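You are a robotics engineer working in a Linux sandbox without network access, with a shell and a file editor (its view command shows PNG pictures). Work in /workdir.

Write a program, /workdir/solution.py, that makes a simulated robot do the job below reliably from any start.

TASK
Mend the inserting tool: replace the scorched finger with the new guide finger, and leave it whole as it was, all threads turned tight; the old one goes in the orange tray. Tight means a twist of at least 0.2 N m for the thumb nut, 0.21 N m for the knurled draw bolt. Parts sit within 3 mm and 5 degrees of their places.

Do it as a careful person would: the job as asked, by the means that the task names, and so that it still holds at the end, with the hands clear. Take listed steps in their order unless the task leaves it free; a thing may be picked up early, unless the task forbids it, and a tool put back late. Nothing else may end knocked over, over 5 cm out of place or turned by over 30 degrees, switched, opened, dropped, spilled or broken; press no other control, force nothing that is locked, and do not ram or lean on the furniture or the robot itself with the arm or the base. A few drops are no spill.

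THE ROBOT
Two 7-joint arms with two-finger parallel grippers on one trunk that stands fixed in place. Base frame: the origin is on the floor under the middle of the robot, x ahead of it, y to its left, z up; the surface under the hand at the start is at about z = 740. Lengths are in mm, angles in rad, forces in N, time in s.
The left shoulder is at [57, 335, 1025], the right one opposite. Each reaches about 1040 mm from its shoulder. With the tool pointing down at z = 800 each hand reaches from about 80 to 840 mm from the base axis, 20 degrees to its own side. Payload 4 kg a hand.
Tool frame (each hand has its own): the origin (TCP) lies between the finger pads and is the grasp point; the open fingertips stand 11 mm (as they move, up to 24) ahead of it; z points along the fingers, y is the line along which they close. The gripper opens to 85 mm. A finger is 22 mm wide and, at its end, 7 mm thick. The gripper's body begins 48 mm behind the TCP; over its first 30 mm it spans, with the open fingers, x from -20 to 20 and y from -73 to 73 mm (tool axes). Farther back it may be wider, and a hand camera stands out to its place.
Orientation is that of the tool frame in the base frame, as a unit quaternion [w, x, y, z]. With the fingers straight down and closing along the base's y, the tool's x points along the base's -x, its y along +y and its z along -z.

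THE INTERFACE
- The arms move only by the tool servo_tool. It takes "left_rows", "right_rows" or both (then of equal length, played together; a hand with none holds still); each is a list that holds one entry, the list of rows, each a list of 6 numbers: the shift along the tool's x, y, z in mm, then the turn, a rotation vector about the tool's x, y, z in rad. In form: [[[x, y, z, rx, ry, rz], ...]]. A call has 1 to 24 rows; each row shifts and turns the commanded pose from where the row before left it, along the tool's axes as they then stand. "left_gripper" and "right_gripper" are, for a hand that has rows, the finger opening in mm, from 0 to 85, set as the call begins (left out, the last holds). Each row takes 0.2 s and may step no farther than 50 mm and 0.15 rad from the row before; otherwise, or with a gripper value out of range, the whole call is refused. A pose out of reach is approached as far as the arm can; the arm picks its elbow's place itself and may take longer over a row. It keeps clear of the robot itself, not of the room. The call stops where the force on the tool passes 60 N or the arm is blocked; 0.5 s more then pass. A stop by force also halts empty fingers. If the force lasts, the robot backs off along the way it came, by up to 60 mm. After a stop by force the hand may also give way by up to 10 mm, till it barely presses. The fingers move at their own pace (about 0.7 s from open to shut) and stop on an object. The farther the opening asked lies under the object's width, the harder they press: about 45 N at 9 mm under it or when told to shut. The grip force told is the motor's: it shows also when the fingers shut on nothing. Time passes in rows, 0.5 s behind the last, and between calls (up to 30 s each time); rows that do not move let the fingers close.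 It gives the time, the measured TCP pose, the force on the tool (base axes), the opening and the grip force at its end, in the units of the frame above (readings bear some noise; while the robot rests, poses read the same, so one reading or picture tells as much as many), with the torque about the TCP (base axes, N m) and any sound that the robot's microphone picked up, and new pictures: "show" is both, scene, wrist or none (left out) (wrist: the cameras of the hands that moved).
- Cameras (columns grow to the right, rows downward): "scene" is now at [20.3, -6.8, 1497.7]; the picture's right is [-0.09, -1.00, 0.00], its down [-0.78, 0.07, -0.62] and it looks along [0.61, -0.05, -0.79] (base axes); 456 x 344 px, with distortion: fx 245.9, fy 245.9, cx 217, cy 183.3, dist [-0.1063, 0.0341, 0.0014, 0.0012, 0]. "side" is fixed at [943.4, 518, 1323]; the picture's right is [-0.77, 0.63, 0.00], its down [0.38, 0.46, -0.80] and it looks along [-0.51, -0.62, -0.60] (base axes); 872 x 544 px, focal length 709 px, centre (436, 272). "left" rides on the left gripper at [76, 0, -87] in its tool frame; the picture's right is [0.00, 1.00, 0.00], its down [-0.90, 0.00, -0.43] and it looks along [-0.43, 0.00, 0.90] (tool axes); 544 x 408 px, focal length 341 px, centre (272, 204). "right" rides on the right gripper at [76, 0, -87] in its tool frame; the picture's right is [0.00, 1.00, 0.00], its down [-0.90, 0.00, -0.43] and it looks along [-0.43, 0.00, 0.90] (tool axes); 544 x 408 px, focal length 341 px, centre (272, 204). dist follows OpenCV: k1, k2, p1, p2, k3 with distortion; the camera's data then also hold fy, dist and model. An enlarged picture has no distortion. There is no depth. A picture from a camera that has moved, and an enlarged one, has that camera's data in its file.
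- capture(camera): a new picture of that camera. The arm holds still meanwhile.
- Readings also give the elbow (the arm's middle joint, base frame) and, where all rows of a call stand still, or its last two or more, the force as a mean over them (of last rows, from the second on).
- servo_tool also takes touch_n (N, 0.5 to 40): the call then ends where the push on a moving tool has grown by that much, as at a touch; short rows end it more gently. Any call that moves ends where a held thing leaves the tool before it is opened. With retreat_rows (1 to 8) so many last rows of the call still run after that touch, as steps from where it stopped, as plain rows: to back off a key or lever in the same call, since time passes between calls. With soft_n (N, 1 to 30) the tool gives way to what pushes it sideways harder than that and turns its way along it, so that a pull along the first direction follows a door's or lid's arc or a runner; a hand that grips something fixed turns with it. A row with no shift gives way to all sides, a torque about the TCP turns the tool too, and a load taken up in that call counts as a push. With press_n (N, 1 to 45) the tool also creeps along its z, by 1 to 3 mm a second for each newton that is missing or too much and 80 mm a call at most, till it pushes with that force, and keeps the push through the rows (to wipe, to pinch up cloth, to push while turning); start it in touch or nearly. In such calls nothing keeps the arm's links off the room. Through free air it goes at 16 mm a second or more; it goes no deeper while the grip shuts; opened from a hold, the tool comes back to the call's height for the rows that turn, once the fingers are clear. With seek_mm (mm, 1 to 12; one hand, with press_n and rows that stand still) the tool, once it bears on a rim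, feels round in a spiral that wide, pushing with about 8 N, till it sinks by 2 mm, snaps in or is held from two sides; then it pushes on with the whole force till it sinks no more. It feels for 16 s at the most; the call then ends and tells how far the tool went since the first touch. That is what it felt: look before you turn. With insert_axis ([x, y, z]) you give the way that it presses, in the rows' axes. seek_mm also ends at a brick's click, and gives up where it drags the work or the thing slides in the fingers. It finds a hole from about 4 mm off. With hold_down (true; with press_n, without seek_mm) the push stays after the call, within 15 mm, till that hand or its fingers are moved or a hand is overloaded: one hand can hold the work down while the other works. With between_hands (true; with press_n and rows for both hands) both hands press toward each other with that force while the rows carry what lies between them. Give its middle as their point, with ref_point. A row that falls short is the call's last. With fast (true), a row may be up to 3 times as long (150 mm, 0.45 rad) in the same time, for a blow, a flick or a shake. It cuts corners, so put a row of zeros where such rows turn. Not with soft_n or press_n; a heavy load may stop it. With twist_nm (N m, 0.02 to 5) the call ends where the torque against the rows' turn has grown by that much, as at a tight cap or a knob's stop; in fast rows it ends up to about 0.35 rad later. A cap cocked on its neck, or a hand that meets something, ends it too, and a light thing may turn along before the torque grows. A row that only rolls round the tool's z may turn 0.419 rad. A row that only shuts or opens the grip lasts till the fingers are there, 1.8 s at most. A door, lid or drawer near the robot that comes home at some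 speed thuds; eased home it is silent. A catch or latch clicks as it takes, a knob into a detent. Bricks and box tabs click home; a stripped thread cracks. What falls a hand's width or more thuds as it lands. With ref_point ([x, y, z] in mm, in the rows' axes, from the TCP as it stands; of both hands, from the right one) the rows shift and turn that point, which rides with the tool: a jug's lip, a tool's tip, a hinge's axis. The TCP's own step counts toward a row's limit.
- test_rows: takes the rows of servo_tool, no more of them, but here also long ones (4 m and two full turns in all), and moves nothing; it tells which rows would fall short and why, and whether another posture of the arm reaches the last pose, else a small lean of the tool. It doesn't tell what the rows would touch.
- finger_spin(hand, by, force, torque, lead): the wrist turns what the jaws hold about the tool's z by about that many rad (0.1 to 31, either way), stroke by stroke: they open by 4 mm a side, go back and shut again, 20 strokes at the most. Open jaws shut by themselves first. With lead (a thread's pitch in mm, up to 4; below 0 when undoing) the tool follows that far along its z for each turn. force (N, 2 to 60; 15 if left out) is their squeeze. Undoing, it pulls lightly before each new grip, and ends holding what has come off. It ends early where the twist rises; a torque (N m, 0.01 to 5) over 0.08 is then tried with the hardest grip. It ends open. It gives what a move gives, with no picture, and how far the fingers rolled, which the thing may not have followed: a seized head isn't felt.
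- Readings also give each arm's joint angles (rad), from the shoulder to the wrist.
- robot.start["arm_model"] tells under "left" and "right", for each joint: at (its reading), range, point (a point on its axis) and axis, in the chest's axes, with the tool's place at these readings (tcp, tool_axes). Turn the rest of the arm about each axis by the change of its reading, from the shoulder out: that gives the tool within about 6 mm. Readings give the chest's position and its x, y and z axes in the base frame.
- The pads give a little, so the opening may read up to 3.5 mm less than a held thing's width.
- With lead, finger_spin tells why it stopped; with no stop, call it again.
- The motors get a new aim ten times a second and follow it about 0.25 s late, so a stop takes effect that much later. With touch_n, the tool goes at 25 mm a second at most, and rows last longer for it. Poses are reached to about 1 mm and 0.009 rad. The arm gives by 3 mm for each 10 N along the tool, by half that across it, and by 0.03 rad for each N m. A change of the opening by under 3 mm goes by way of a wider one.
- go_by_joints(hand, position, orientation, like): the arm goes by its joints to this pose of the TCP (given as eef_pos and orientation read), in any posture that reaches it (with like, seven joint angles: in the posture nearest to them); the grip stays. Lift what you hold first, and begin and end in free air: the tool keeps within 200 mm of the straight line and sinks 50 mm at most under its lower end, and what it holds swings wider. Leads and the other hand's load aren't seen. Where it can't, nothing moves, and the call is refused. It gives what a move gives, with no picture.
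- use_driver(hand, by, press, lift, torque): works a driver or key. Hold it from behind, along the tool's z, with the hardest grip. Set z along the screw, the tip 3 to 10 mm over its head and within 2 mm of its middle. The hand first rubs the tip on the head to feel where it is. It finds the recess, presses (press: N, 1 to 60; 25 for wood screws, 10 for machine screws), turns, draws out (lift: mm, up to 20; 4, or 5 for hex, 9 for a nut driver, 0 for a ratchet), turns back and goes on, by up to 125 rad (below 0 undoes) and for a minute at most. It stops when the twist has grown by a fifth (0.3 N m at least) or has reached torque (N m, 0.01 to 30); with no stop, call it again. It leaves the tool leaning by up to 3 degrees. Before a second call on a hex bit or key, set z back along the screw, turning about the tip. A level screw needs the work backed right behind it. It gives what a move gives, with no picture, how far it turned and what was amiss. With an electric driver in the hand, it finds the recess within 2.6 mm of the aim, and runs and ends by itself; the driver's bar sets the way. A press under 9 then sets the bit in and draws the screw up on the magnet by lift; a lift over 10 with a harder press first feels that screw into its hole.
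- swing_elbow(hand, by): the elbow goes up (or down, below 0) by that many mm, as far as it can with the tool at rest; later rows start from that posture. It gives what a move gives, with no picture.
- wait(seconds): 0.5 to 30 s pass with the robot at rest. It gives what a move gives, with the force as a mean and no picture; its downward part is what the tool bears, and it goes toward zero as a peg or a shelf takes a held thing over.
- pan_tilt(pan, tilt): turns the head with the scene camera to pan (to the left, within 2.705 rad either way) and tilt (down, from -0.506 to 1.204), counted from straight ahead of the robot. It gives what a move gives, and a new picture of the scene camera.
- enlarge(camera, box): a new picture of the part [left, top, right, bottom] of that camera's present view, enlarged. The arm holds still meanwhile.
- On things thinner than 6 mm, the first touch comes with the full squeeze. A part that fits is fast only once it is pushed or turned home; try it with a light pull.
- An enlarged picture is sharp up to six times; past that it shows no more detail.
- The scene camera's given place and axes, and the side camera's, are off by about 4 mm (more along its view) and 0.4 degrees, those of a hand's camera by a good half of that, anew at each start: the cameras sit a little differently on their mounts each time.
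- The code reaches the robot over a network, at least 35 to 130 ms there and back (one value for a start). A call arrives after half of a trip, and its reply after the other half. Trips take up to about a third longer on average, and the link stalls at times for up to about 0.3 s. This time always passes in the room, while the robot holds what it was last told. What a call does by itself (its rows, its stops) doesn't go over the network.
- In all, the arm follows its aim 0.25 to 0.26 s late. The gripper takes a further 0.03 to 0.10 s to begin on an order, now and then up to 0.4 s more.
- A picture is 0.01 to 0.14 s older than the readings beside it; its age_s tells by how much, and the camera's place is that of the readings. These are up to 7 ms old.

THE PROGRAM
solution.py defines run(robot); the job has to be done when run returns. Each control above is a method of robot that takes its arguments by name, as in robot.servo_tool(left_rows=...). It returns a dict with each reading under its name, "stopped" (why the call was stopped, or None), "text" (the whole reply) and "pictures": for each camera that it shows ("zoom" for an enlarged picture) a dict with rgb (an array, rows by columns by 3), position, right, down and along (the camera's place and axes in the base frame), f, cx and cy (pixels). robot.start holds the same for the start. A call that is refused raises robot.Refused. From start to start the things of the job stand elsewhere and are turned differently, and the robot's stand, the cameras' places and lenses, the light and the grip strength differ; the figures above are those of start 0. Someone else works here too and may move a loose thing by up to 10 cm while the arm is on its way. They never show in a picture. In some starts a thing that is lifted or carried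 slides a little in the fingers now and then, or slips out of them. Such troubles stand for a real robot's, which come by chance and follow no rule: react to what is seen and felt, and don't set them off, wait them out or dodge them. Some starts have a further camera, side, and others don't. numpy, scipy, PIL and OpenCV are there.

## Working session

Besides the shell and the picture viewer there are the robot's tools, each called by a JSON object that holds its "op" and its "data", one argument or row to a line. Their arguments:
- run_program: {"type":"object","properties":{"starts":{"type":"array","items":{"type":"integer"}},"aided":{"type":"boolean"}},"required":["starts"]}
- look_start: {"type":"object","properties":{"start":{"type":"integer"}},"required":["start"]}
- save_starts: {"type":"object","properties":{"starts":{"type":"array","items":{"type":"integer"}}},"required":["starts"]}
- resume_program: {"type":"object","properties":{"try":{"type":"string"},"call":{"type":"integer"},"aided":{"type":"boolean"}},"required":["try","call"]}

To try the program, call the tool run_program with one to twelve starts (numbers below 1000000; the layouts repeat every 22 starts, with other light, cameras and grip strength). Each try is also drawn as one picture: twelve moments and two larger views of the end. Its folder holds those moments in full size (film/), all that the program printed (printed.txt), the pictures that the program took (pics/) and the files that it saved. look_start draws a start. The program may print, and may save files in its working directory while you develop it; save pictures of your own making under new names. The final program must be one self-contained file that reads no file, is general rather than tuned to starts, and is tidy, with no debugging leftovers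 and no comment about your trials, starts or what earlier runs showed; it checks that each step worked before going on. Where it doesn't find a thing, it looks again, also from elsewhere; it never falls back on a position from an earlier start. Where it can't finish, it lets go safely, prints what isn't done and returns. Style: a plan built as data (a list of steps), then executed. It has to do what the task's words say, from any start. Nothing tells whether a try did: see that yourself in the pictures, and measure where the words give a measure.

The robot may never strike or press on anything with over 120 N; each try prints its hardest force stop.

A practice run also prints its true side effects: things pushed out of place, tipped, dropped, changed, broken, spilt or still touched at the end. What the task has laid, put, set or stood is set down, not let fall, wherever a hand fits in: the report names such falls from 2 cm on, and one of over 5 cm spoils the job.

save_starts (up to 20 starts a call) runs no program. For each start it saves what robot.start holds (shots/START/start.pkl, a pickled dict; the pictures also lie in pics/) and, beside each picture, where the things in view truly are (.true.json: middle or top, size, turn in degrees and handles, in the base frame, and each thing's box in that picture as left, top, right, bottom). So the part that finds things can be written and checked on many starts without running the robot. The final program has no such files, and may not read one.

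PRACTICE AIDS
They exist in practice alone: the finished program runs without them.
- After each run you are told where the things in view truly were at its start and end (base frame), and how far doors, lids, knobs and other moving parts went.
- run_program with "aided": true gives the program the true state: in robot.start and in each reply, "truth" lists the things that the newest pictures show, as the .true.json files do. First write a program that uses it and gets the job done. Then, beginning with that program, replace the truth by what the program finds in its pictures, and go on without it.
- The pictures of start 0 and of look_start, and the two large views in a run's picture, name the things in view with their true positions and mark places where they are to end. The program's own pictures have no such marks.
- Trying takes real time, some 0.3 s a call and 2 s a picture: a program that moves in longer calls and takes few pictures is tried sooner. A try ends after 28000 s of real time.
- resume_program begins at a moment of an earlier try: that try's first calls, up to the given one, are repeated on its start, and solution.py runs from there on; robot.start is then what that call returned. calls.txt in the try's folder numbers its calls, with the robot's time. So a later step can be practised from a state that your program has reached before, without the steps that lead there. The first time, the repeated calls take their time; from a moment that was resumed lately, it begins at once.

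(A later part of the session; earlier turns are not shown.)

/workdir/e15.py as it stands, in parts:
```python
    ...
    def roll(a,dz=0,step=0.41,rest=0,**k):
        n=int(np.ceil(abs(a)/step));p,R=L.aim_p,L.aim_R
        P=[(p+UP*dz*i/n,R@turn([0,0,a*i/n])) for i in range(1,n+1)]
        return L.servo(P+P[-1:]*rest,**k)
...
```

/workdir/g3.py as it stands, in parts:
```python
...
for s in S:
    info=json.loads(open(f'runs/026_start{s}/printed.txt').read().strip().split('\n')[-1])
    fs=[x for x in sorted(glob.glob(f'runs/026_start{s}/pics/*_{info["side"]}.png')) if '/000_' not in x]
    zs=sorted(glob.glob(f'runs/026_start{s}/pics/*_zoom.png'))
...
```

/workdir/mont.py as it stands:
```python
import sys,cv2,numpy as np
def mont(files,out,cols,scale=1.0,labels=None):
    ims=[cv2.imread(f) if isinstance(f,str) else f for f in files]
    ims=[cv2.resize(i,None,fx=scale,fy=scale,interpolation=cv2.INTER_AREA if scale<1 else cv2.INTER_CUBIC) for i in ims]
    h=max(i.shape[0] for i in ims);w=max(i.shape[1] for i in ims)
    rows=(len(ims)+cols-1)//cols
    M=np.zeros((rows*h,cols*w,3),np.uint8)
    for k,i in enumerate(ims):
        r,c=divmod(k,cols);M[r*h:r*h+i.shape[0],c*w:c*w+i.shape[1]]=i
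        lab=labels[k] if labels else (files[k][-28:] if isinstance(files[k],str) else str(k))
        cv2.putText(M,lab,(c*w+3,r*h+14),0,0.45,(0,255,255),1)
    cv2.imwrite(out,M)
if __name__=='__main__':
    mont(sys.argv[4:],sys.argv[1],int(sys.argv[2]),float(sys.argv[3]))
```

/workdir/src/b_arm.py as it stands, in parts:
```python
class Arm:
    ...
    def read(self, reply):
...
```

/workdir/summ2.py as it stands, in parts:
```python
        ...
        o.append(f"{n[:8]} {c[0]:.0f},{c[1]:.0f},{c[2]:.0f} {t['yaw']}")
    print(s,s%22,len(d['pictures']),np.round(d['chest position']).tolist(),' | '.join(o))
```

View /workdir/v/a.png

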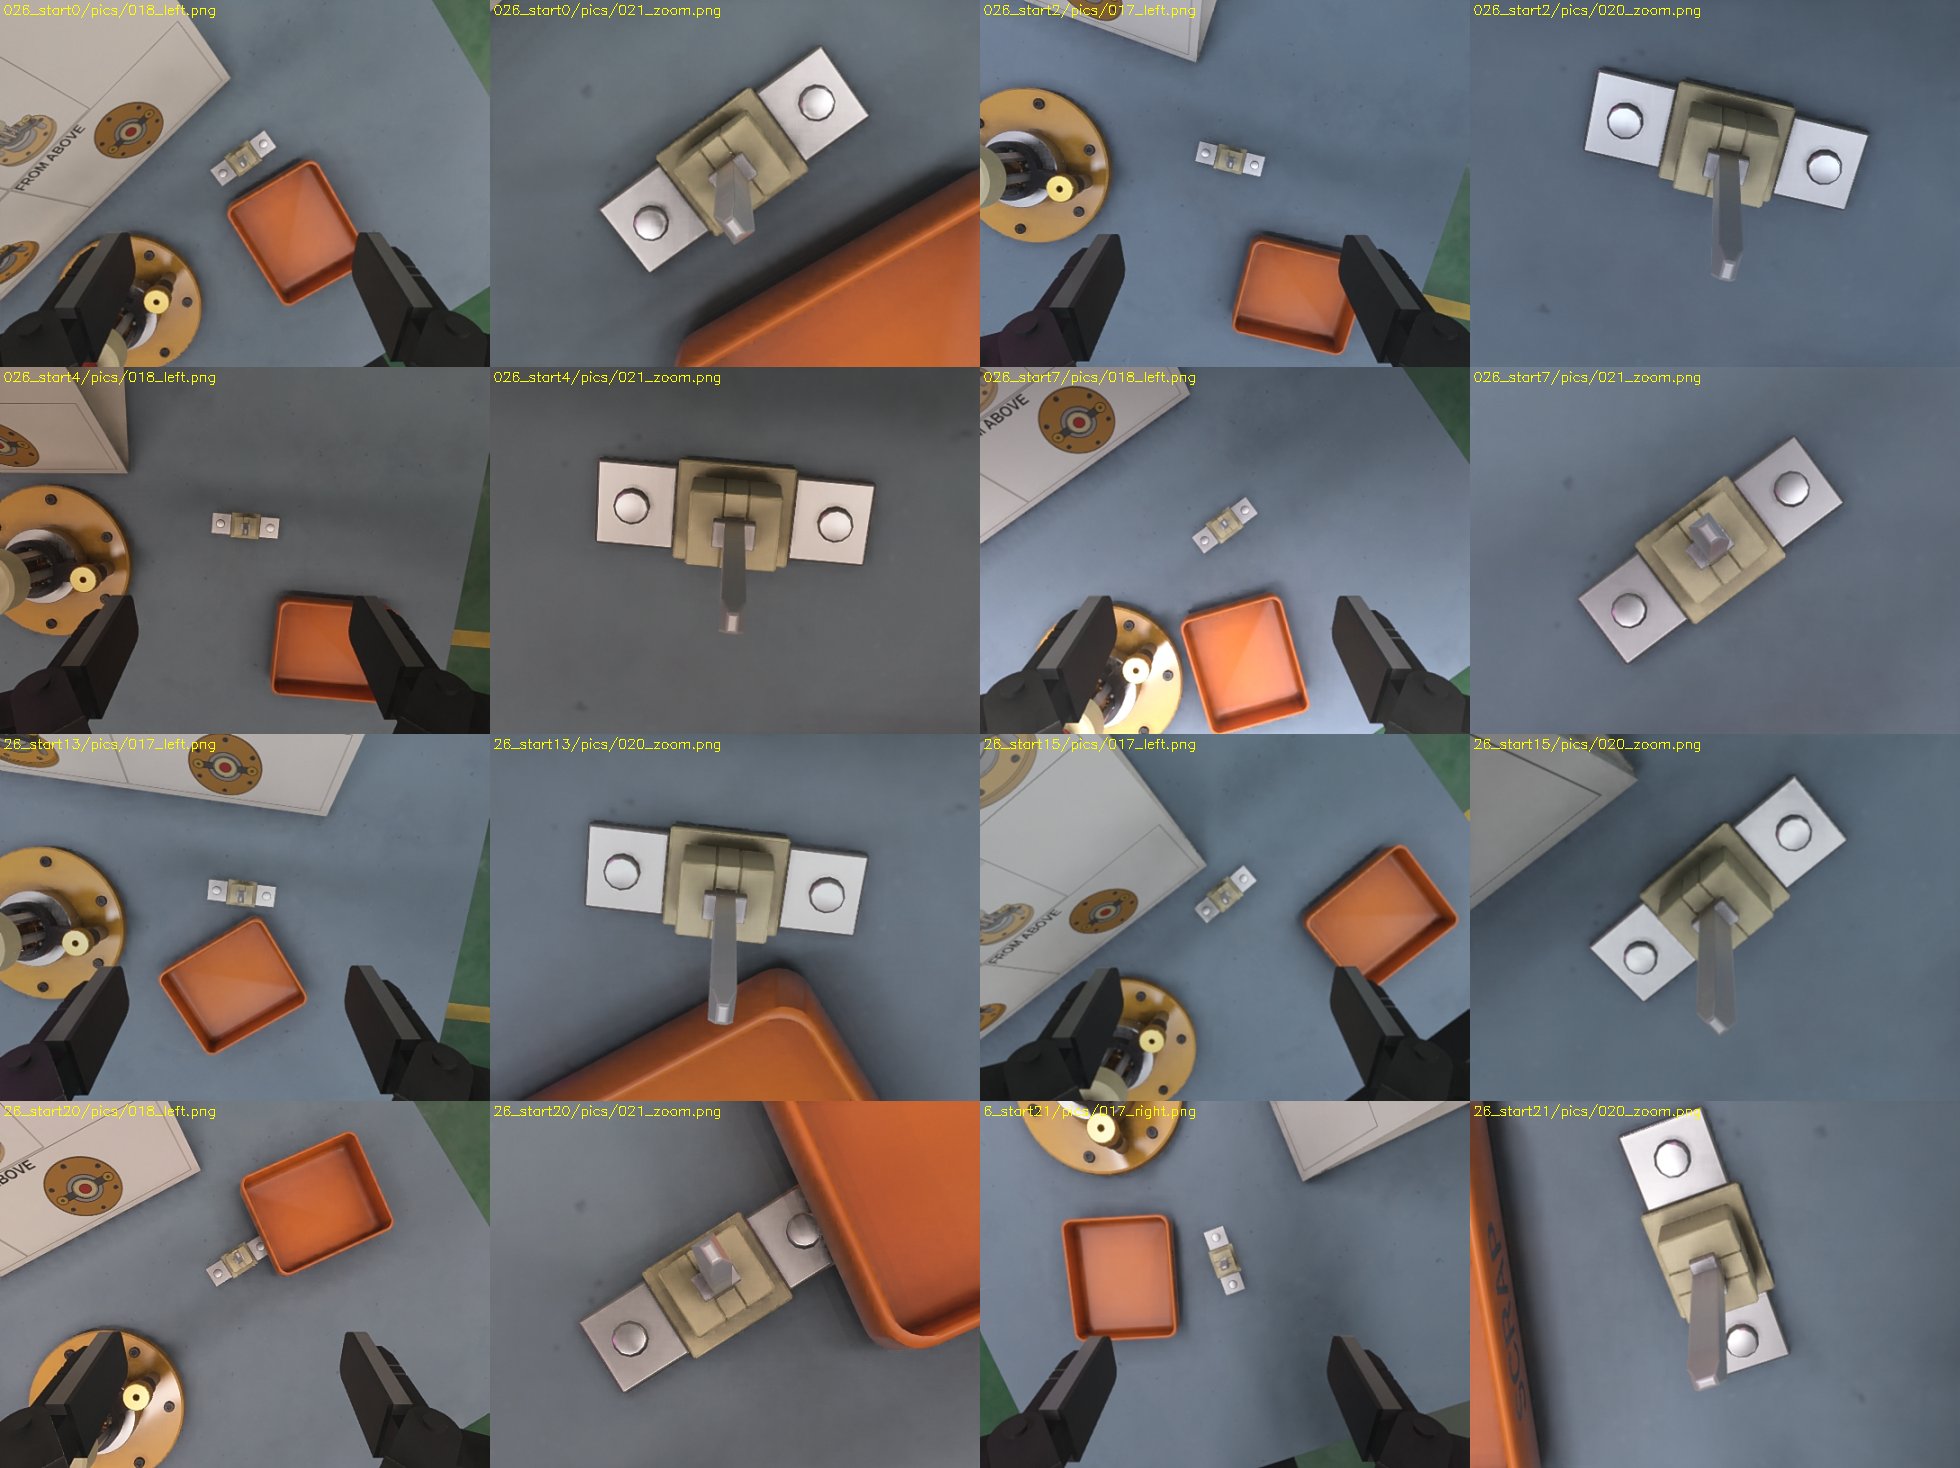

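```bash
cd /workdir && cp -r src src_old && cat > src/a_geom.py <<'E'
"""Mends the inserting tool: takes it apart, swaps the scorched finger and builds it up again.

Lengths are in mm and angles in rad. A pose is a position p with a rotation matrix: R for a
hand, Q for a thing. The plan is the list of steps at the end of the file.
"""
import itertools
from dataclasses import dataclass, field
from functools import cached_property

import cv2
import numpy as np
from scipy import ndimage
from scipy.spatial import ConvexHull
from scipy.spatial.transform import Rotation

TABLE = 740.0
UP = np.array([0.0, 0.0, 1.0])
LEVEL = np.eye(3)


class Trouble(Exception):
    """A step did not do what it was meant to."""


class Slipped(Trouble):
    """The hand has lost the part, or has not got hold of it."""


# ---------------------------------------------------------------- geometry

def norm(v):
    return float(np.linalg.norm(v))


def unit(v):
    return np.asarray(v, float) / norm(v)


def turn(v):
    return Rotation.from_rotvec(v).as_matrix()


def turn_of(R):
    return Rotation.from_matrix(R).as_rotvec()


def about_z(angle):
    c, s = np.cos(angle), np.sin(angle)
    return np.array([[c, -s, 0], [s, c, 0], [0, 0, 1.0]])


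def heading(angle):
    return about_z(angle)[:, 0]


def bearing(v):
    return float(np.arctan2(v[1], v[0]))


def around(count, span=2 * np.pi):
    return np.arange(count) * span / count


def flat(v):
    return np.array([v[0], v[1], 0.0])


def at(p, z):
    return np.array([p[0], p[1], z], float)


def swing(a, b):
    """The smallest rotation that takes direction a to direction b, as a rotation vector."""
    n = np.cross(a, b)
    return unit(n) * np.arctan2(norm(n), a @ b) if norm(n) > 1e-9 else np.zeros(3)


def hand_axes(yaw, tilt=0.0):
    """Fingers down with the camera side towards yaw; a positive tilt leans the wrist that way."""
    return about_z(yaw) @ np.diag([1.0, -1.0, -1.0]) @ turn([0.0, -tilt, 0.0])


def pad_reach(opening):
    """How far the fingertips stand ahead of the TCP."""
    return np.sqrt(57.15 ** 2 - (opening / 2 - 5.5) ** 2) - 32.6


def hand_boxes(opening):
    """The hand as rounded boxes in its own axes: centre, half sizes, radius. Fingers first."""
    tip, y = pad_reach(opening), opening / 2
    finger = np.array([[0, y + 3.5, tip - 19, 11, 3.5, 19, 0], [0, y + 8, tip - 28, 7, 3, 9, 4],
                       [0, y + 15, tip - 51, 8, 0, 0, 14], [0, y / 2 + 34, -58, 8, 0, 4, 16]])
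    body = [[0, 0, -72, 8, 28, 12, 14], [0, 0, -215, 0, 0, 105, 52], [-45, 0, -100, 0, 0, 0, 26],
            [85, 0, -95, 0, 0, 0, 27], [62, 0, -145, 0, 20, 0, 33]]
    return np.r_[finger, finger * [1, -1, 1, 1, 1, 1, 1], body]


def clearance(boxes, p, R, points):
    """The least distance of boxes at a pose from the table and the points; below 0 they cut."""
    lowest = p[2] + boxes[:, :3] @ R[2] - boxes[:, 3:6] @ np.abs(R[2]) - boxes[:, 6]
    local = (points[points[:, 2] > lowest.min() - 20] - p) @ R
    beyond = np.abs(local[:, None] - boxes[:, :3]) - boxes[:, 3:6]
    gaps = np.linalg.norm(np.maximum(beyond, 0), axis=2) + np.minimum(beyond.max(2), 0) - boxes[:, 6]
    return min(lowest.min() - TABLE, gaps.min(initial=20))


E
cat > src/b_parts.py <<'E'
# ---------------------------------------------------------------- the things of the job

COLOURS = {  # hue (degrees), saturation and value, each from and to
    "red": (-40, 12, 0.4, 1.1, 0.15, 2), "amber": (22, 55, 0.33, 1.1, 0.25, 2),
    "brass": (5, 60, 0.33, 1.1, 0.22, 2), "bronze": (3, 40, 0.3, 1.1, 0.1, 2),
    "orange": (6, 29, 0.5, 1.1, 0.25, 2), "cream": (18, 75, 0.1, 0.48, 0.33, 2),
    "rust": (-12, 24, 0.4, 1.1, 0.06, 0.55), "black": (-99, 299, -1, 0.5, -1, 0.52),
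    "steel": (-99, 299, -1, 0.3, 0.12, 2)}


@dataclass(eq=False)
class Piece:
    """A convex piece of a thing; the outline of a traced piece shows in pictures."""
    points: np.ndarray
    colour: str = None
    traced: bool = True
    solid: bool = True

    def moved(self, p, Q):
        return Piece(self.points @ Q.T + p, self.colour, self.traced, self.solid)

    @cached_property
    def filling(self):
        """Points all over the piece, for clearance tests."""
        hull, low, high = ConvexHull(self.points), self.points.min(0), self.points.max(0)
        counts = np.ceil((high - low) / max(4, (hull.volume / 100) ** (1 / 3))).astype(int) + 1
        grid = np.array(list(itertools.product(*map(np.linspace, low, high, counts))))
        return np.r_[self.points, grid[(grid @ hull.equations[:, :3].T + hull.equations[:, 3]).max(1) < 0.1]]


def disc(r, z, x=0.0, y=0.0):
    return np.array([r * heading(a) + [x, y, z] for a in around(48 if r > 20 else 20)])


def drum(r, z0, z1, x=0.0, y=0.0, bevel=0.0):
    return np.r_[disc(r, z0, x, y), disc(r, z1 - bevel, x, y), disc(r - bevel, z1, x, y)]


def block(dx, dy, z0, z1, x=0.0, y=0.0, corner=0.0):
    rim = [(np.array([dx / 2 - corner, dy / 2 - corner, 0]) + corner * heading(a)) * [sx, sy, 0]
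           for sx in (-1, 1) for sy in (-1, 1) for a in np.linspace(0, np.pi / 2, 5 if corner else 1)]
    return np.array([v + [x, y, z] for v in rim for z in (z0, z1)])


def hole(r, z, x=0.0):
    return Piece(disc(r, z, x), solid=False)


@dataclass(eq=False)
class Grip:
    """The hand's pose in the axes of the part that it holds."""
    offset: np.ndarray
    axes: np.ndarray
    width: float
    opening: float
    cost: float = 0.0

    def hand(self, p, Q):
        return p + Q @ self.offset, Q @ self.axes

    def part(self, p, R):
        Q = R @ self.axes.T
        return p - Q @ self.offset, Q


def grips(width, opening, height, past, yaws, tilts, x=0.0, cost=0.0):
    """Grips whose fingertips reach so far past a point of the part; tilts are in degrees."""
    found = []
    for yaw, tilt in itertools.product(yaws, np.radians(tilts)):
        axes = hand_axes(yaw, tilt)
        offset = np.array([x, 0, height]) - axes[:, 2] * (pad_reach(width) - past)
        found.append(Grip(offset, axes, width, opening, cost + 2 * abs(tilt)))
    return found


@dataclass(eq=False)
class Kind:
    """What is known of a sort of thing. Its origin is the middle of its underside."""
    shape: list
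    fold: int = 0           # how many times it looks alike in a full turn; 0 if it is round
    grips: list = ()
    rise: float = 0.0       # the lift that frees it from its seat
    leeway: float = 0.0     # stopping no higher than this over its seat, it has gone in
    thread: float = 0.0     # how much higher it stands when it is unscrewed
    lying: float = None     # the tilt at which it lies on its side, if it is not to be stood up

    @cached_property
    def points(self):
        return np.concatenate([piece.points for piece in self.shape])

    @cached_property
    def middle(self):
        return (self.points.min(0) + self.points.max(0)) / 2

    @cached_property
    def boxes(self):
        spans = [(piece.points.min(0), piece.points.max(0)) for piece in self.shape if piece.solid]
        return np.array([[*(low + high) / 2, *(high - low) / 2, 0] for low, high in spans])

    def resting(self, spot, Q):
        """The position at which the thing, turned by Q, rests with its middle over the spot."""
        return at(spot - Q @ self.middle, spot[2] - (self.points @ Q[2]).min())


STUDS = (-62.0, 62.0)
BODY = Kind(fold=2, shape=[
    Piece(drum(85, 0, 13.6, bevel=1), "amber"), Piece(drum(38, 13.6, 34), traced=False),
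    *(Piece(drum(5.5, 13.6, 17.2, *70 * heading(a + np.pi / 6)[:2])) for a in around(6)),
    *(Piece(drum(r, 13.6, z, x), traced=False) for x in STUDS for r, z in ((8, 38), (3, 57.5)))])
HOLDER = Kind(fold=2, shape=[
    *(Piece(block(20, 21, 0, 1.5, x), "steel") for x in (-24.5, 24.5)),
    *(Piece(drum(4.3, 1.5, 4.5, x), "steel") for x in (-24.5, 24.5)),
    Piece(block(29, 26, 0, 4), "cream"), Piece(block(21, 21, 4, 20), "cream", traced=False)])
TRAY = Kind(fold=2, shape=[
    Piece(np.r_[block(126, 106, 0, 0, corner=10), block(131, 111, 28, 30, corner=11)], "orange", solid=False),
    Piece(block(124, 104, 0, 4), "orange", traced=False),
    *(Piece(block(4, 100, 0, 29, x=x), "orange", traced=False) for x in (-63, 63)),
    *(Piece(block(120, 4, 0, 29, y=y), "orange", traced=False) for y in (-53, 53))])
SLIGHT = (0, -5, 5, -11, 11)
BOLT = Kind(
    [Piece(drum(3, 0, 80), "steel"), Piece(drum(11, 80, 84), "red"), Piece(drum(13.5, 84, 97, bevel=0.7), "red")],
    grips=grips(27, 42, 90, 6, around(24), (-55, 55)), rise=88, leeway=8, thread=4.4, lying=np.radians(83))
CAP = Kind(
    [Piece(drum(28, 0, 21.5, bevel=2), "cream"), hole(8.5, 21.5)],
    grips=grips(56, 72, 11, 7, around(24), SLIGHT), rise=34, leeway=3.5)
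STRIPPER = Kind(
    [Piece(drum(16.3, 0, 10), "bronze"), Piece(drum(8, 10, 71), "bronze"), hole(4, 71)],
    grips=grips(16, 26, 65.5, 6, around(24), SLIGHT), rise=68, leeway=8)
NUT = Kind(
    [Piece(drum(7, 0, 4), "brass", traced=False), Piece(drum(12.3, 4, 17), "brass"), hole(3, 17)],
    grips=grips(25, 33, 11, 5, around(24), SLIGHT), rise=14, leeway=5, thread=6)
RING = Kind(
    [Piece(block(144, 20, 0, 12, corner=10), "black"), Piece(drum(29.5, 0, 12), "black"),
     hole(23, 12), *(hole(3.5, 12, x) for x in STUDS)],
    fold=2, grips=grips(59, 74, 6, 3, (0, np.pi), (0, -5, 5)), rise=68, leeway=4.5)


def finger_kind(colour):
    """A guide finger, held across its thickness (its x axis) or, by one edge, across its breadth."""
    blade = np.r_[block(5, 7, 0, 70), block(4, 2.5, 77.5, 77.5)]
    holds = grips(5, 14, 62, 10, (-np.pi / 2, np.pi / 2), (0, -6, 6, -12, 12))
    for x in (-7, 7):
        holds += grips(7, 17, 62, 10, (0, np.pi), (0, -8, 8, -16, 16), x, cost=0.5)
    return Kind([Piece(block(11, 7, 16, 20), colour), Piece(blade, colour)], fold=2, grips=holds, rise=70, leeway=7)


FINGER, SCORCHED = finger_kind("steel"), finger_kind("rust")
SLOTS = [f"finger {k}" for k in range(6)]
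ASSEMBLY = {  # name: kind, seat in the axes of the tool's body, turn there
    **{name: (FINGER, at(20 * heading(a), 18.5), a) for name, a in zip(SLOTS, around(6))},
    "clamp ring": (RING, UP * 38, 0), "stripper": (STRIPPER, UP * 38, 0),
    "first nut": (NUT, [STUDS[0], 0, 50], 0), "second nut": (NUT, [STUDS[1], 0, 50], 0),
    "guide cap": (CAP, UP * 88.5, 0), "draw bolt": (BOLT, UP * 30, 0)}


@dataclass(eq=False)
class Thing:
    """A thing on the bench, and where it is thought to be."""
    name: str
    kind: Kind
    p: np.ndarray
    Q: np.ndarray
    seat: tuple = None
    place: str = "table"    # or "tool", "holder", "tray", "hand"

    @property
    def middle(self):
        return self.p + self.Q @ self.kind.middle

    def pieces(self):
        return [piece.moved(self.p, self.Q) for piece in self.kind.shape]


def whole_tool():
    parts = [piece.moved(np.array(p), about_z(a)) for kind, p, a in ASSEMBLY.values() for piece in kind.shape]
    for piece in parts:
        piece.traced &= piece.points[:, 2].max() > 60 and piece.colour not in ("steel", "bronze")
        piece.colour = piece.colour if piece.colour in ("red", "cream", "black") else None
    return Kind(BODY.shape + parts, fold=2)


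TOOL = whole_tool()


E
cat > src/c_see.py <<'E'
# ---------------------------------------------------------------- seeing

BENCH_GREY = np.array([0.43, 0.455, 0.5], np.float32)


def within(x, low, high, soft):
    return np.clip(0.5 + np.minimum(x - low, high - x) / soft, 0, 1)


class View:
    """A picture with its camera. Given the table's colour in it, the colours are balanced."""

    def __init__(self, picture, table=None):
        self.f = np.array([picture["f"], picture.get("fy", picture["f"])])
        self.centre = np.array([picture["cx"], picture["cy"]]) - 0.5
        rgb = np.asarray(picture["rgb"], np.float32) / 255
        if picture.get("dist") is not None:
            K = np.r_[np.c_[np.diag(self.f), self.centre], [UP]]
            rgb = cv2.undistort(rgb, K, np.array(picture["dist"], float))
        self.rgb = cv2.GaussianBlur(rgb, (0, 0), 0.7)
        self.lab = cv2.cvtColor(self.rgb, cv2.COLOR_RGB2Lab)
        self.size = np.array(rgb.shape[1::-1])
        self.given = np.array(picture["position"]), np.c_[picture["right"], picture["down"], picture["along"]]
        self.origin, self.axes = self.given
        self.table, self.maps = table, {}
        self.hidden = np.zeros(rgb.shape[:2], np.uint8)

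    def remount(self, mount, shift=0.0):
        """Correct the given camera pose by a shift and a turn in the camera's own axes."""
        origin, axes = self.given
        self.origin, self.axes = origin + axes @ mount[:3] + shift, axes @ turn(mount[3:])

    def pixel(self, points):
        local = (np.asarray(points, float) - self.origin) @ self.axes
        return self.centre + self.f * local[..., :2] / np.maximum(local[..., 2:], 1.0)

    def ground(self, pixel, z):
        ray = self.axes @ np.r_[(pixel - self.centre) / self.f, 1]
        return self.origin + ray * (z - self.origin[2]) / min(ray[2], -1e-3)

    def shows(self, pixels, hidden=None):
        """Which pixels lie in the picture and are not hidden."""
        seen = np.all((pixels >= 3) & (pixels <= self.size - 4), -1)
        columns, rows = pixels[seen].round().astype(int).T
        seen[seen] = (self.hidden if hidden is None else hidden)[rows, columns] == 0
        return seen

    @staticmethod
    def sample(image, pixels):
        return cv2.remap(image, pixels.astype(np.float32), None, cv2.INTER_LINEAR)

    @staticmethod
    def fill(image, pixels, value, margin=0):
        polygon = (np.clip(pixels, -2000, 2000) * 8).round().astype(np.int32)
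        cv2.fillConvexPoly(image, polygon, value, shift=3)
        if margin:
            cv2.polylines(image, [polygon], True, value, 2 * margin, shift=3)

    def hulls(self, shape, p=np.zeros(3), Q=LEVEL):
        """Each piece with the points and the pixels of its outline, the lowest piece first."""
        for piece in sorted(shape, key=lambda piece: round((piece.points @ Q[2]).max(), 1)):
            pixels = self.pixel(piece.points @ Q.T + p)
            order = cv2.convexHull(pixels.astype(np.float32), returnPoints=False)[:, 0]
            yield piece, piece.points[order], pixels[order]

    def mask(self, pieces, margin=0):
        covered = np.zeros_like(self.hidden)
        for _, _, pixels in self.hulls(pieces):
            self.fill(covered, pixels, 1, margin)
        return covered

    def likeness(self, colour):
        """For each pixel, how well it fits one of COLOURS or "table", from 0 to 1."""
        if colour not in self.maps:
            rgb = self.rgb if self.table is None else self.rgb * (BENCH_GREY / self.table)
            if colour == "table":
                r, g, b = np.moveaxis(np.log((cv2.blur(rgb, (3, 3)) + 0.01) / (BENCH_GREY + 0.01)), 2, 0)
                like = (within(r - b, -0.25, 0.13, 0.06) * within(g - (r + b) / 2, -0.08, 0.05, 0.03)
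                        * within(g, -0.55, 0.55, 0.2))
            else:
                h, s, v = np.moveaxis(cv2.cvtColor(rgb.astype(np.float32), cv2.COLOR_RGB2HSV), 2, 0)
                h0, h1, s0, s1, v0, v1 = COLOURS[colour]
                like = within((h + 90) % 360 - 90, h0, h1, 8) * within(s, s0, s1, 0.1) * within(v, v0, v1, 0.1)
                if self.table is not None:
                    like = like * (1 - self.likeness("table"))
            self.maps[colour] = like.astype(np.float32)
        return self.maps[colour]

    def match(self, kind, p, Q, slack, taken):
        """Slide the thing's coloured silhouette by up to slack pixels: the best score and position."""
        middle = p + Q @ kind.middle
        pixels = self.pixel(kind.points @ Q.T + p)
        step = max(1.0, np.ptp(pixels, axis=0).max() / 56)
        corner, slide = pixels.min(0) - 4 * step, int(np.ceil(slack / step))
        width, height = (np.ptp(pixels, axis=0) / step).astype(int) + 9
        names = [None, *sorted({piece.colour for piece in kind.shape} - {None})]
        labels = np.zeros((height, width), np.uint8)
        for piece, _, outline in self.hulls(kind.shape, p, Q):
            self.fill(labels, (outline - corner) / step, 1 + names.index(piece.colour))
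        body = (labels > 0).astype(np.uint8)
        rim = cv2.dilate(body, np.ones((7, 7))) - cv2.dilate(body, np.ones((3, 3)))
        warp = np.c_[np.eye(2) * step, corner - slide * step]

        def window(image, outside):
            return cv2.warpAffine(image, warp, (width + 2 * slide, height + 2 * slide),
                                  flags=cv2.INTER_LINEAR | cv2.WARP_INVERSE_MAP, borderValue=outside)

        def mean(image, area):
            return np.maximum(cv2.matchTemplate(image, np.float32(area / max(area.sum(), 1)), cv2.TM_CCORR), 0)

        unseen, others = window(self.hidden, 1) > 0, window(taken, 0) > 0
        likes = [window(self.likeness(name), 0) * ~others for name in names[1:]]
        score = 1
        for k, like in enumerate(likes):
            score = score * mean(np.where(unseen, np.float32(0.3), like), labels == k + 2) ** (1 / len(likes))
        score = score * (1 - mean(np.where(unseen, np.float32(0.3), np.max(likes, 0)), rim))
        row, column = np.unravel_index(np.argmax(score), score.shape)
        found = self.ground(self.pixel(middle) + (np.array([column, row]) - slide) * step, middle[2])
        return float(score[row, column]), p + found - middle

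    def search(self, kind, attitudes, level, taken):
        """The best score and pose of a thing that rests at a level in one of the attitudes."""
        colours = {piece.colour for piece in kind.shape} - {None}
        seen = [self.likeness(colour) * (self.hidden + taken == 0) > 0.5 for colour in colours]
        scarce = min(seen, key=np.sum)
        tries = [(0.0, np.zeros(3), LEVEL)]
        for column, row in itertools.product(*(range(40, size, 80) for size in self.size)):
            spot = self.ground(np.array([column, row]), level)
            if scarce[max(row - 70, 0):row + 70, max(column - 70, 0):column + 70].sum() < 8 or norm(flat(spot)) > 1300:
                continue
            for Q in attitudes:
                tries.append((*self.match(kind, kind.resting(spot, Q), Q, 48 + 0 * row, taken), Q))
        score, p, Q = max(tries, key=lambda found: found[0])
        return self.match_near(kind, p, Q, taken) if score > 0 else (score, p, Q)

    def match_near(self, kind, p, Q, taken):
        """The best score and pose close to a given one."""
        middle, tries = p + Q @ kind.middle, []
        for angle in np.radians((0, -3, 3, -6, 6, -9, 9) if kind.fold or Q[2, 2] < 0.9 else (0,)):
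            turned = about_z(angle) @ Q
            tries.append((*self.match(kind, middle - turned @ kind.middle, turned, 14, taken), turned))
        return max(tries, key=lambda found: found[0])

    def outline(self, shape, p, Q):
        """Points (in the shape's axes) along the visible outlines, with their outward normals."""
        points, normals, covered = [], [], self.hidden.copy()
        for piece, corners, pixels in reversed(list(self.hulls(shape, p, Q))):
            if piece.traced:
                sides = np.roll(pixels, -1, 0) - pixels
                lengths = np.linalg.norm(sides, axis=1) + 1e-9
                ends = np.cumsum(lengths)
                s = np.linspace(0, ends[-1], int(np.clip(ends[-1] / 3, 10, 140)), endpoint=False)
                k = np.searchsorted(ends, s, side="right")
                t = (1 - (ends[k] - s) / lengths[k])[:, None]
                seen = self.shows(pixels[k] + t * sides[k], covered)
                points.append(((1 - t) * corners[k] + t * np.roll(corners, -1, 0)[k])[seen])
                normals.append((sides[k, ::-1] * [1, -1] / lengths[k, None])[seen])
            self.fill(covered, pixels, 1, margin=2 if piece.solid or piece.colour else 1)
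        return np.concatenate(points), np.concatenate(normals)

    def edges(self, spots, normals, reach):
        """The strongest colour edge within reach along each normal: its offset and a weight."""
        steps = np.arange(-reach - 1.5, reach + 1.6, 0.5)
        across = normals[:, None, ::-1] * [1, -1]
        line = spots[:, None] + steps[:, None] * normals[:, None]
        colours = sum(self.sample(self.lab, line + k * across) for k in (-1, 0, 1)) * [0.2, 0.33, 0.33]
        slope = np.linalg.norm(colours[:, 4:] - colours[:, :-4], axis=2)
        steps, rows = steps[2:-2], np.arange(len(spots))
        k = 1 + np.argmax((slope * (1 - 0.4 * (steps / (reach + 0.5)) ** 2))[:, 1:-1], 1)
        a, b, c = slope[rows, k - 1], slope[rows, k], slope[rows, k + 1]
        peak = (b >= a) & (b >= c)
        shift = np.where(peak, 0.25 * (a - c) / np.minimum(a - 2 * b + c, -1e-6), 0)
        return steps[k] + shift, peak * np.clip((b - 1.2) / 4, 0, 1)


def fit_edges(views, shape, pose_of, spread, reaches=(6, 4, 2.5, 2, 2)):
    """Adjust the values behind pose_of, from 0, until the shape's outlines lie on the pictures' edges.

    Spread tells how far off each value may be. Returns the values and the share of the outline
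    that the pictures bear out."""
    spread = np.array(spread, float)
    values = np.zeros(len(spread))
    for reach in reaches:
        p, Q = pose_of(values)
        marks = []
        for view in views:
            points, normals = view.outline(shape, p, Q)
            if len(points) < 8:
                return values, 0.0
            spots = view.pixel(points @ Q.T + p)
            offset, weight = view.edges(spots, normals, reach)
            marks.append((view, points, normals, spots + normals * offset[:, None], weight))

        def misses(values):
            p, Q = pose_of(values)
            return np.concatenate([np.sum((view.pixel(points @ Q.T + p) - edge) * normals, 1)
                                   for view, points, normals, edge, _ in marks])

        weight = np.concatenate([mark[-1] for mark in marks])
        miss = misses(values)
        slopes = np.array([(misses(values + 0.01 * step) - miss) / 0.01 for step in np.diag(spread)]).T
        step = np.zeros(len(values))
        for scale in np.geomspace(reach, reach / 4, 6):
            w = weight / (1 + ((miss + slopes @ step) / scale) ** 2) ** 2
            stiffness = slopes.T @ (w[:, None] * slopes) + np.eye(len(step))
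            step = -np.linalg.solve(stiffness, slopes.T @ (w * miss) + values / spread)
        values = values + step * spread
    return values, float(np.mean(weight * (np.abs(misses(values)) < 1.2)))


def fit_pose(views, kind, p, Q, shift=(5, 5, 0.2), twist=(1e-3, 1e-3, 0.1)):
    """Refine a thing's pose about its middle: the share of its outline borne out, and the pose."""
    middle = p + Q @ kind.middle

    def pose_of(values):
        turned = turn(values[3:]) @ Q
        return middle + values[:3] - turned @ kind.middle, turned

    spins = kind.fold or Q[2, 2] < 0.9
    values, support = fit_edges(views, kind.shape, pose_of, [*shift, *twist[:2], twist[2] if spins else 1e-6])
    return (support, *pose_of(values))


E
cat > vlib.py <<'E'
import json,glob,sys,os,time
for _f in('a_geom','b_parts','c_see'):exec(open(f'/workdir/src/{_f}.py').read())
from mont import mont
np.set_printoptions(precision=2,suppress=True,linewidth=200)
def load(f):
    d=json.load(open(f[:-4]+'.json'));d['rgb']=cv2.imread(f)[:,:,::-1].copy()
    for k in('position','right','down','along'):d[k]=np.array(d[k])
    return d
def hide_hand(v,opening=85):
    o,A=v.given;cam=np.array([[0,1,0],[-.902,0,-.431],[-.431,0,.902]]).T;R=A@cam.T;p=o-R@[76,0,-87]
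    P=[Piece(block(*2*(b[3:5]+b[6]),-b[5]-b[6],b[5]+b[6])+b[:3]).moved(p,R) for b in hand_boxes(opening)[:8]]
    v.hidden=v.mask(P,3);return v
def draw(v,items,scale=2,crop=None):
    im=cv2.resize((v.rgb[:,:,::-1]*255*np.where(v.hidden,0.6,1)[...,None]+v.hidden[...,None]*np.array([60,0,0])).clip(0,255).astype(np.uint8),None,fx=scale,fy=scale,interpolation=cv2.INTER_CUBIC)
    allp=[]
    for shape,p,Q in items:
        pts,n=v.outline(shape,p,Q);px=(v.pixel(pts@Q.T+p)+0.5)*scale-0.5;allp.append(px)
        for q in px: cv2.circle(im,(int(round(q[0])),int(round(q[1]))),1 if scale>2 else 0,(0,255,0),-1)
    if crop and len(np.concatenate(allp)):
        c=np.concatenate(allp);c=((c.min(0)+c.max(0))/2).astype(int)
        im=cv2.getRectSubPix(im,(crop,crop),(float(c[0]),float(c[1])))
    return im
def truth(s,name):
    o=[]
    for f in glob.glob(f'/workdir/shots/{s%22}/pics/*.true.json'):
        o+=[t for t in json.load(open(f))['things'] if name in t['name'] and 'centre' in t]
    return o
E
cat > g4.py <<'E'
from vlib import *
ims=[];t0=time.time()
# rough tool search in the start pictures of all layouts (arms not parked) and parked ones
for s in [0,2,4,7,13,15,20,21]:
    v=View(load(sorted(glob.glob(f'runs/026_start{s}/pics/*_scene.png'))[-1]))
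    sc,p,Q=v.search(TOOL,[about_z(a) for a in around(6,np.pi)],TABLE,v.hidden)
    t=truth(s,'cap')[0];print(s,round(sc,2),p[:2]-t['centre'][:2],round((np.degrees(bearing(Q[:,0]))-t['yaw']+90)%180-90),round(time.time()-t0,1))
    info=json.loads(open(f'runs/026_start{s}/printed.txt').read().strip().split('\n')[-1])
    fs=[x for x in sorted(glob.glob(f'runs/026_start{s}/pics/*_{info["side"]}.png')) if '/000_' not in x]
    V=[hide_hand(View(load(f))) for f in fs]
    sc,p,Q=V[2].search(TOOL,[about_z(a) for a in around(12,np.pi)],TABLE,v.hidden[:1,:1].repeat(408,0).repeat(544,1))
    print('    wrist',round(sc,2),p[:2]-t['centre'][:2],round((np.degrees(bearing(Q[:,0]))-t['yaw']+90)%180-90),round(time.time()-t0,1),end=' ')
    q,p,Q=fit_pose([V[2]],TOOL,p,Q,(5,5,2));print(round(q,2),end=' ')
    def pose_of(x):
        for w in V:w.remount(x[4:])
        return p+x[:3],about_z(x[3])@Q
    x,q=fit_edges(V[:4],TOOL.shape,pose_of,[5,5,2,.05,2,2,2,.005,.005,.005],(9,7,5,3,2,2));p,Q=pose_of(x);print(round(q,2),p-at(t['centre'],740))
    ring=np.r_[disc(100,0),disc(115,0)]+p
    table=np.median(np.concatenate([w.sample(w.rgb,w.pixel(ring)[w.shows(w.pixel(ring))][None])[0] for w in V[:4]]),0)
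    w=V[4];w.table=table;taken=w.mask([x.moved(p,Q) for x in TOOL.shape],3)
    sc,tp,tQ=w.search(TRAY,[about_z(a) for a in around(12,np.pi)],TABLE,taken);q,tp,tQ=fit_pose([w],TRAY,tp,tQ,(5,5,2));t=truth(s,'tray')[0]
    print('    tray',round(sc,2),round(q,2),tp[:2]-t['centre'][:2],round((np.degrees(bearing(tQ[:,0]))-t['yaw']+90)%180-90),round(time.time()-t0,1))
    taken|=w.mask([x.moved(tp,tQ) for x in TRAY.shape],1)
    sc,hp,hQ=w.search(HOLDER,[about_z(a) for a in around(12,np.pi)],TABLE,taken);q,hp,hQ=fit_pose([w],HOLDER,hp,hQ)
    print('    holder',round(sc,2),round(q,2),Q.T@(hp-p),round((np.degrees(bearing(hQ[:,0])-bearing(Q[:,0]))+90)%180-90,1),round(time.time()-t0,1))
    u=V[5];u.table=table;sc,hp,hQ=u.match_near(HOLDER,hp,hQ,u.hidden*0);q,hp,hQ=fit_pose([u],HOLDER,hp,hQ)
    print('    holder',round(sc,2),round(q,2),Q.T@(hp-p),round((np.degrees(bearing(hQ[:,0])-bearing(Q[:,0]))+90)%180-90,1))
    ims+=[draw(w,[(TRAY.shape,tp,tQ),(HOLDER.shape,hp,hQ),(TOOL.shape,p,Q)],1),np.uint8(np.dstack([w.likeness('table'),w.likeness('cream'),w.likeness('steel')])*255)]
mont(ims,'v/a.png',4,0.9)
E
python3 g4.py
```

```text
0 0.15 [-11.45 -10.35] -36 0.2
    wrist 0.2 [290.98 185.9 ] 81 0.8 0.12 0.0 [294.69 186.43   0.7 ]Traceback (most recent call last):
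  File "/workdir/g4.py", line 19, in <module>
    table=np.median(np.concatenate([w.sample(w.rgb,w.pixel(ring)[w.shows(w.pixel(ring))][None])[0] for w in V[:4]]),0)
                                    ~~~~~~~~^^^^^^^^^^^^^^^^^^^^^^^^^^^^^^^^^^^^^^^^^^^^^^^^^^^
  File "<string>", line 50, in sample
cv2.error: OpenCV(4.12.0) /io/opencv/modules/imgproc/src/imgwarp.cpp:1703: error: (-215:Assertion failed) !_map1.empty() in function 'remap'
```

View /workdir/v/a.png

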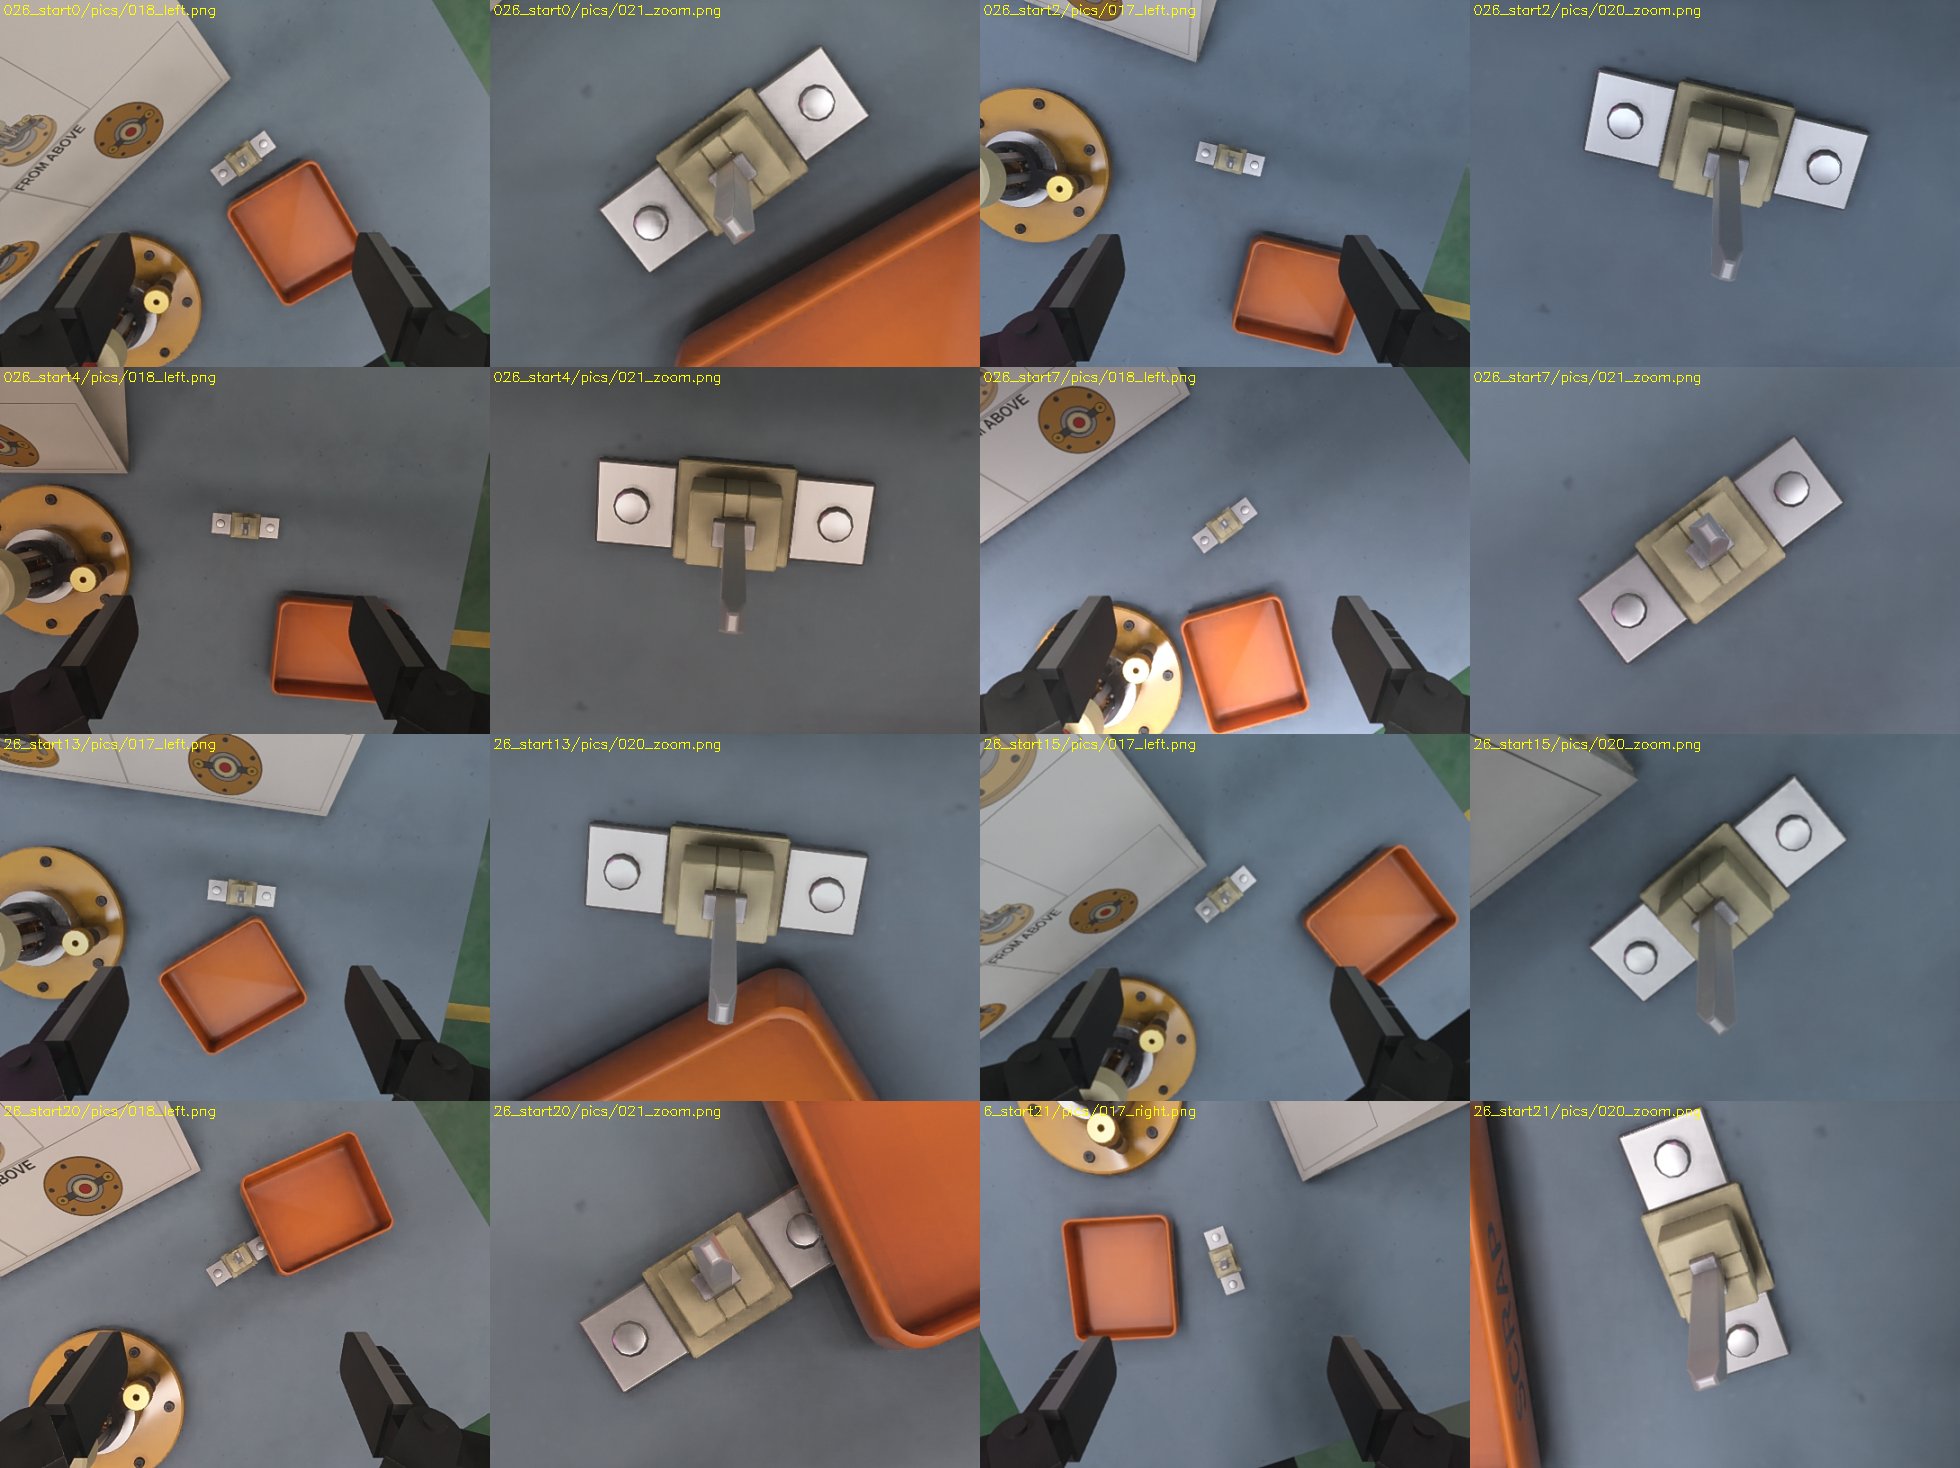

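```bash
cd /workdir && python3 - <<'E'
s=open('src/c_see.py').read()
s=s.replace('''"""A picture with its camera. Given the table's colour in it, the colours are balanced."""''','''"""A picture with its camera. Colours are judged against the table's colour in it."""''')
s=s.replace('''        self.table, self.maps = table, {}
''','''        self.table, self.maps = self.commonest_grey() if table is None else table, {}
''')
s=s.replace('''    def remount(self''','''    def commonest_grey(self):
        colours = self.rgb[::4, ::4].reshape(-1, 3)
        r, g, b = np.log((colours + 0.01) / BENCH_GREY).T
        grey = (np.abs(r - b + 0.05) < 0.25) & (np.abs(g - (r + b) / 2) < 0.05) & (np.abs(g) < 0.5)
        return np.median(colours[grey], 0) if grey.any() else BENCH_GREY

    def remount(self''')
s=s.replace("rgb = self.rgb if self.table is None else self.rgb * (BENCH_GREY / self.table)","rgb = self.rgb * (BENCH_GREY / self.table)")
s=s.replace('''                if self.table is not None:
                    like = like * (1 - self.likeness("table"))
''','''                like = like * (1 - self.likeness("table"))
''').replace("48 + 0 * row","48")
open('src/c_see.py','w').write(s)
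s=open('g4.py').read().replace("w=V[4];w.table=table;","w=V[4];w.table=table;w.maps={};")
open('g4.py','w').write(s)
E
python3 g4.py
```

```text
0 0.64 [-1.66 -6.59] 0 0.2
    wrist 0.87 [2.41 2.04] 3 1.2 0.84 0.82 [-0.26  1.21 -0.17]
    tray 0.78 0.69 [-0.41  2.18] 0 1.6
    holder 0.78 0.52 [-211.83  -60.98    0.34] 0.0 1.8
    holder 0.76 0.57 [-212.85  -60.21    0.35] -0.1
2 0.72 [-7.1  -2.26] 0 2.0
    wrist 0.88 [ 1.47 -2.93] 0 2.6 0.8 0.83 [-0.67  0.32 -0.49]
    tray 0.72 0.75 [-1.49 -0.14] 0 2.9
    holder 0.86 0.59 [-212.45  -60.06    0.15] 0.0 3.0
    holder 0.77 0.51 [-206.71  -60.52    0.16] -0.0
4 0.55 [-6.2  -3.88] -6 3.2
    wrist 0.81 [3.21 0.81] -3 3.7 0.84 0.81 [-0.59  0.58  0.17]
    tray 0.65 0.86 [-0.49  0.66] 0 4.0
    holder 0.79 0.55 [-212.64  -60.71   -0.18] 0.1 4.2
    holder 0.77 0.52 [-213.02  -60.35   -0.17] 0.0
7 0.63 [-5.43  5.54] -66 4.3
    wrist 0.81 [1.77 0.87] 3 5.0 0.86 0.82 [-0.46  0.79 -0.22]
    tray 0.7 0.78 [-0.35  1.39] 0 5.3
    holder 0.53 0.49 [-207.39  -60.1     0.23] -0.1 5.5
    holder 0.44 0.51 [-207.    -61.14    0.24] -2.0
13 0.66 [-5.42  5.3 ] 3 5.6
    wrist 0.87 [0.53 4.74] -3 6.1 0.85 0.81 [ 0.82 -0.25 -0.62]
    tray 0.85 0.94 [ 0.52 -0.56] 0 6.4
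    holder 0.83 0.55 [-207.49  -60.36    0.65] 0.1 6.6
    holder 0.81 0.55 [-207.81  -59.59    0.65] 0.1
15 0.72 [-1.34 -4.03] -84 6.7
    wrist 0.84 [0.12 0.36] 3 7.2 0.81 0.8 [ 0.33  0.79 -0.99]
    tray 0.8 0.69 [0.78 1.93] 0 7.5
    holder 0.87 0.52 [-212.53  -60.89    1.08] 0.0 7.7
    holder 0.81 0.46 [-211.94  -60.87    1.08] -0.2
20 0.73 [-5.77  2.43] -3 7.9
    wrist 0.87 [5.04 3.88] 3 8.3 0.85 0.83 [ 0.72 -0.61  0.23]
    tray 0.93 0.83 [ 0.33 -1.16] 0 8.7
    holder 0.82 0.54 [-207.93  -59.21   -0.02] 0.0 8.8
    holder 0.78 0.45 [-207.71  -59.51   -0.02] -0.1
21 0.66 [-1.51  3.3 ] -3 9.0
    wrist 0.78 [-1.85 -1.14] 0 9.7 0.89 0.84 [-0.73 -1.41 -1.32]
    tray 0.59 0.69 [-1.05 -1.08] 0 10.1
    holder 0.7 0.5 [-207.39  -60.8     1.37] -0.1 10.2
    holder 0.73 0.53 [-207.31  -60.94    1.37] 0.7
```

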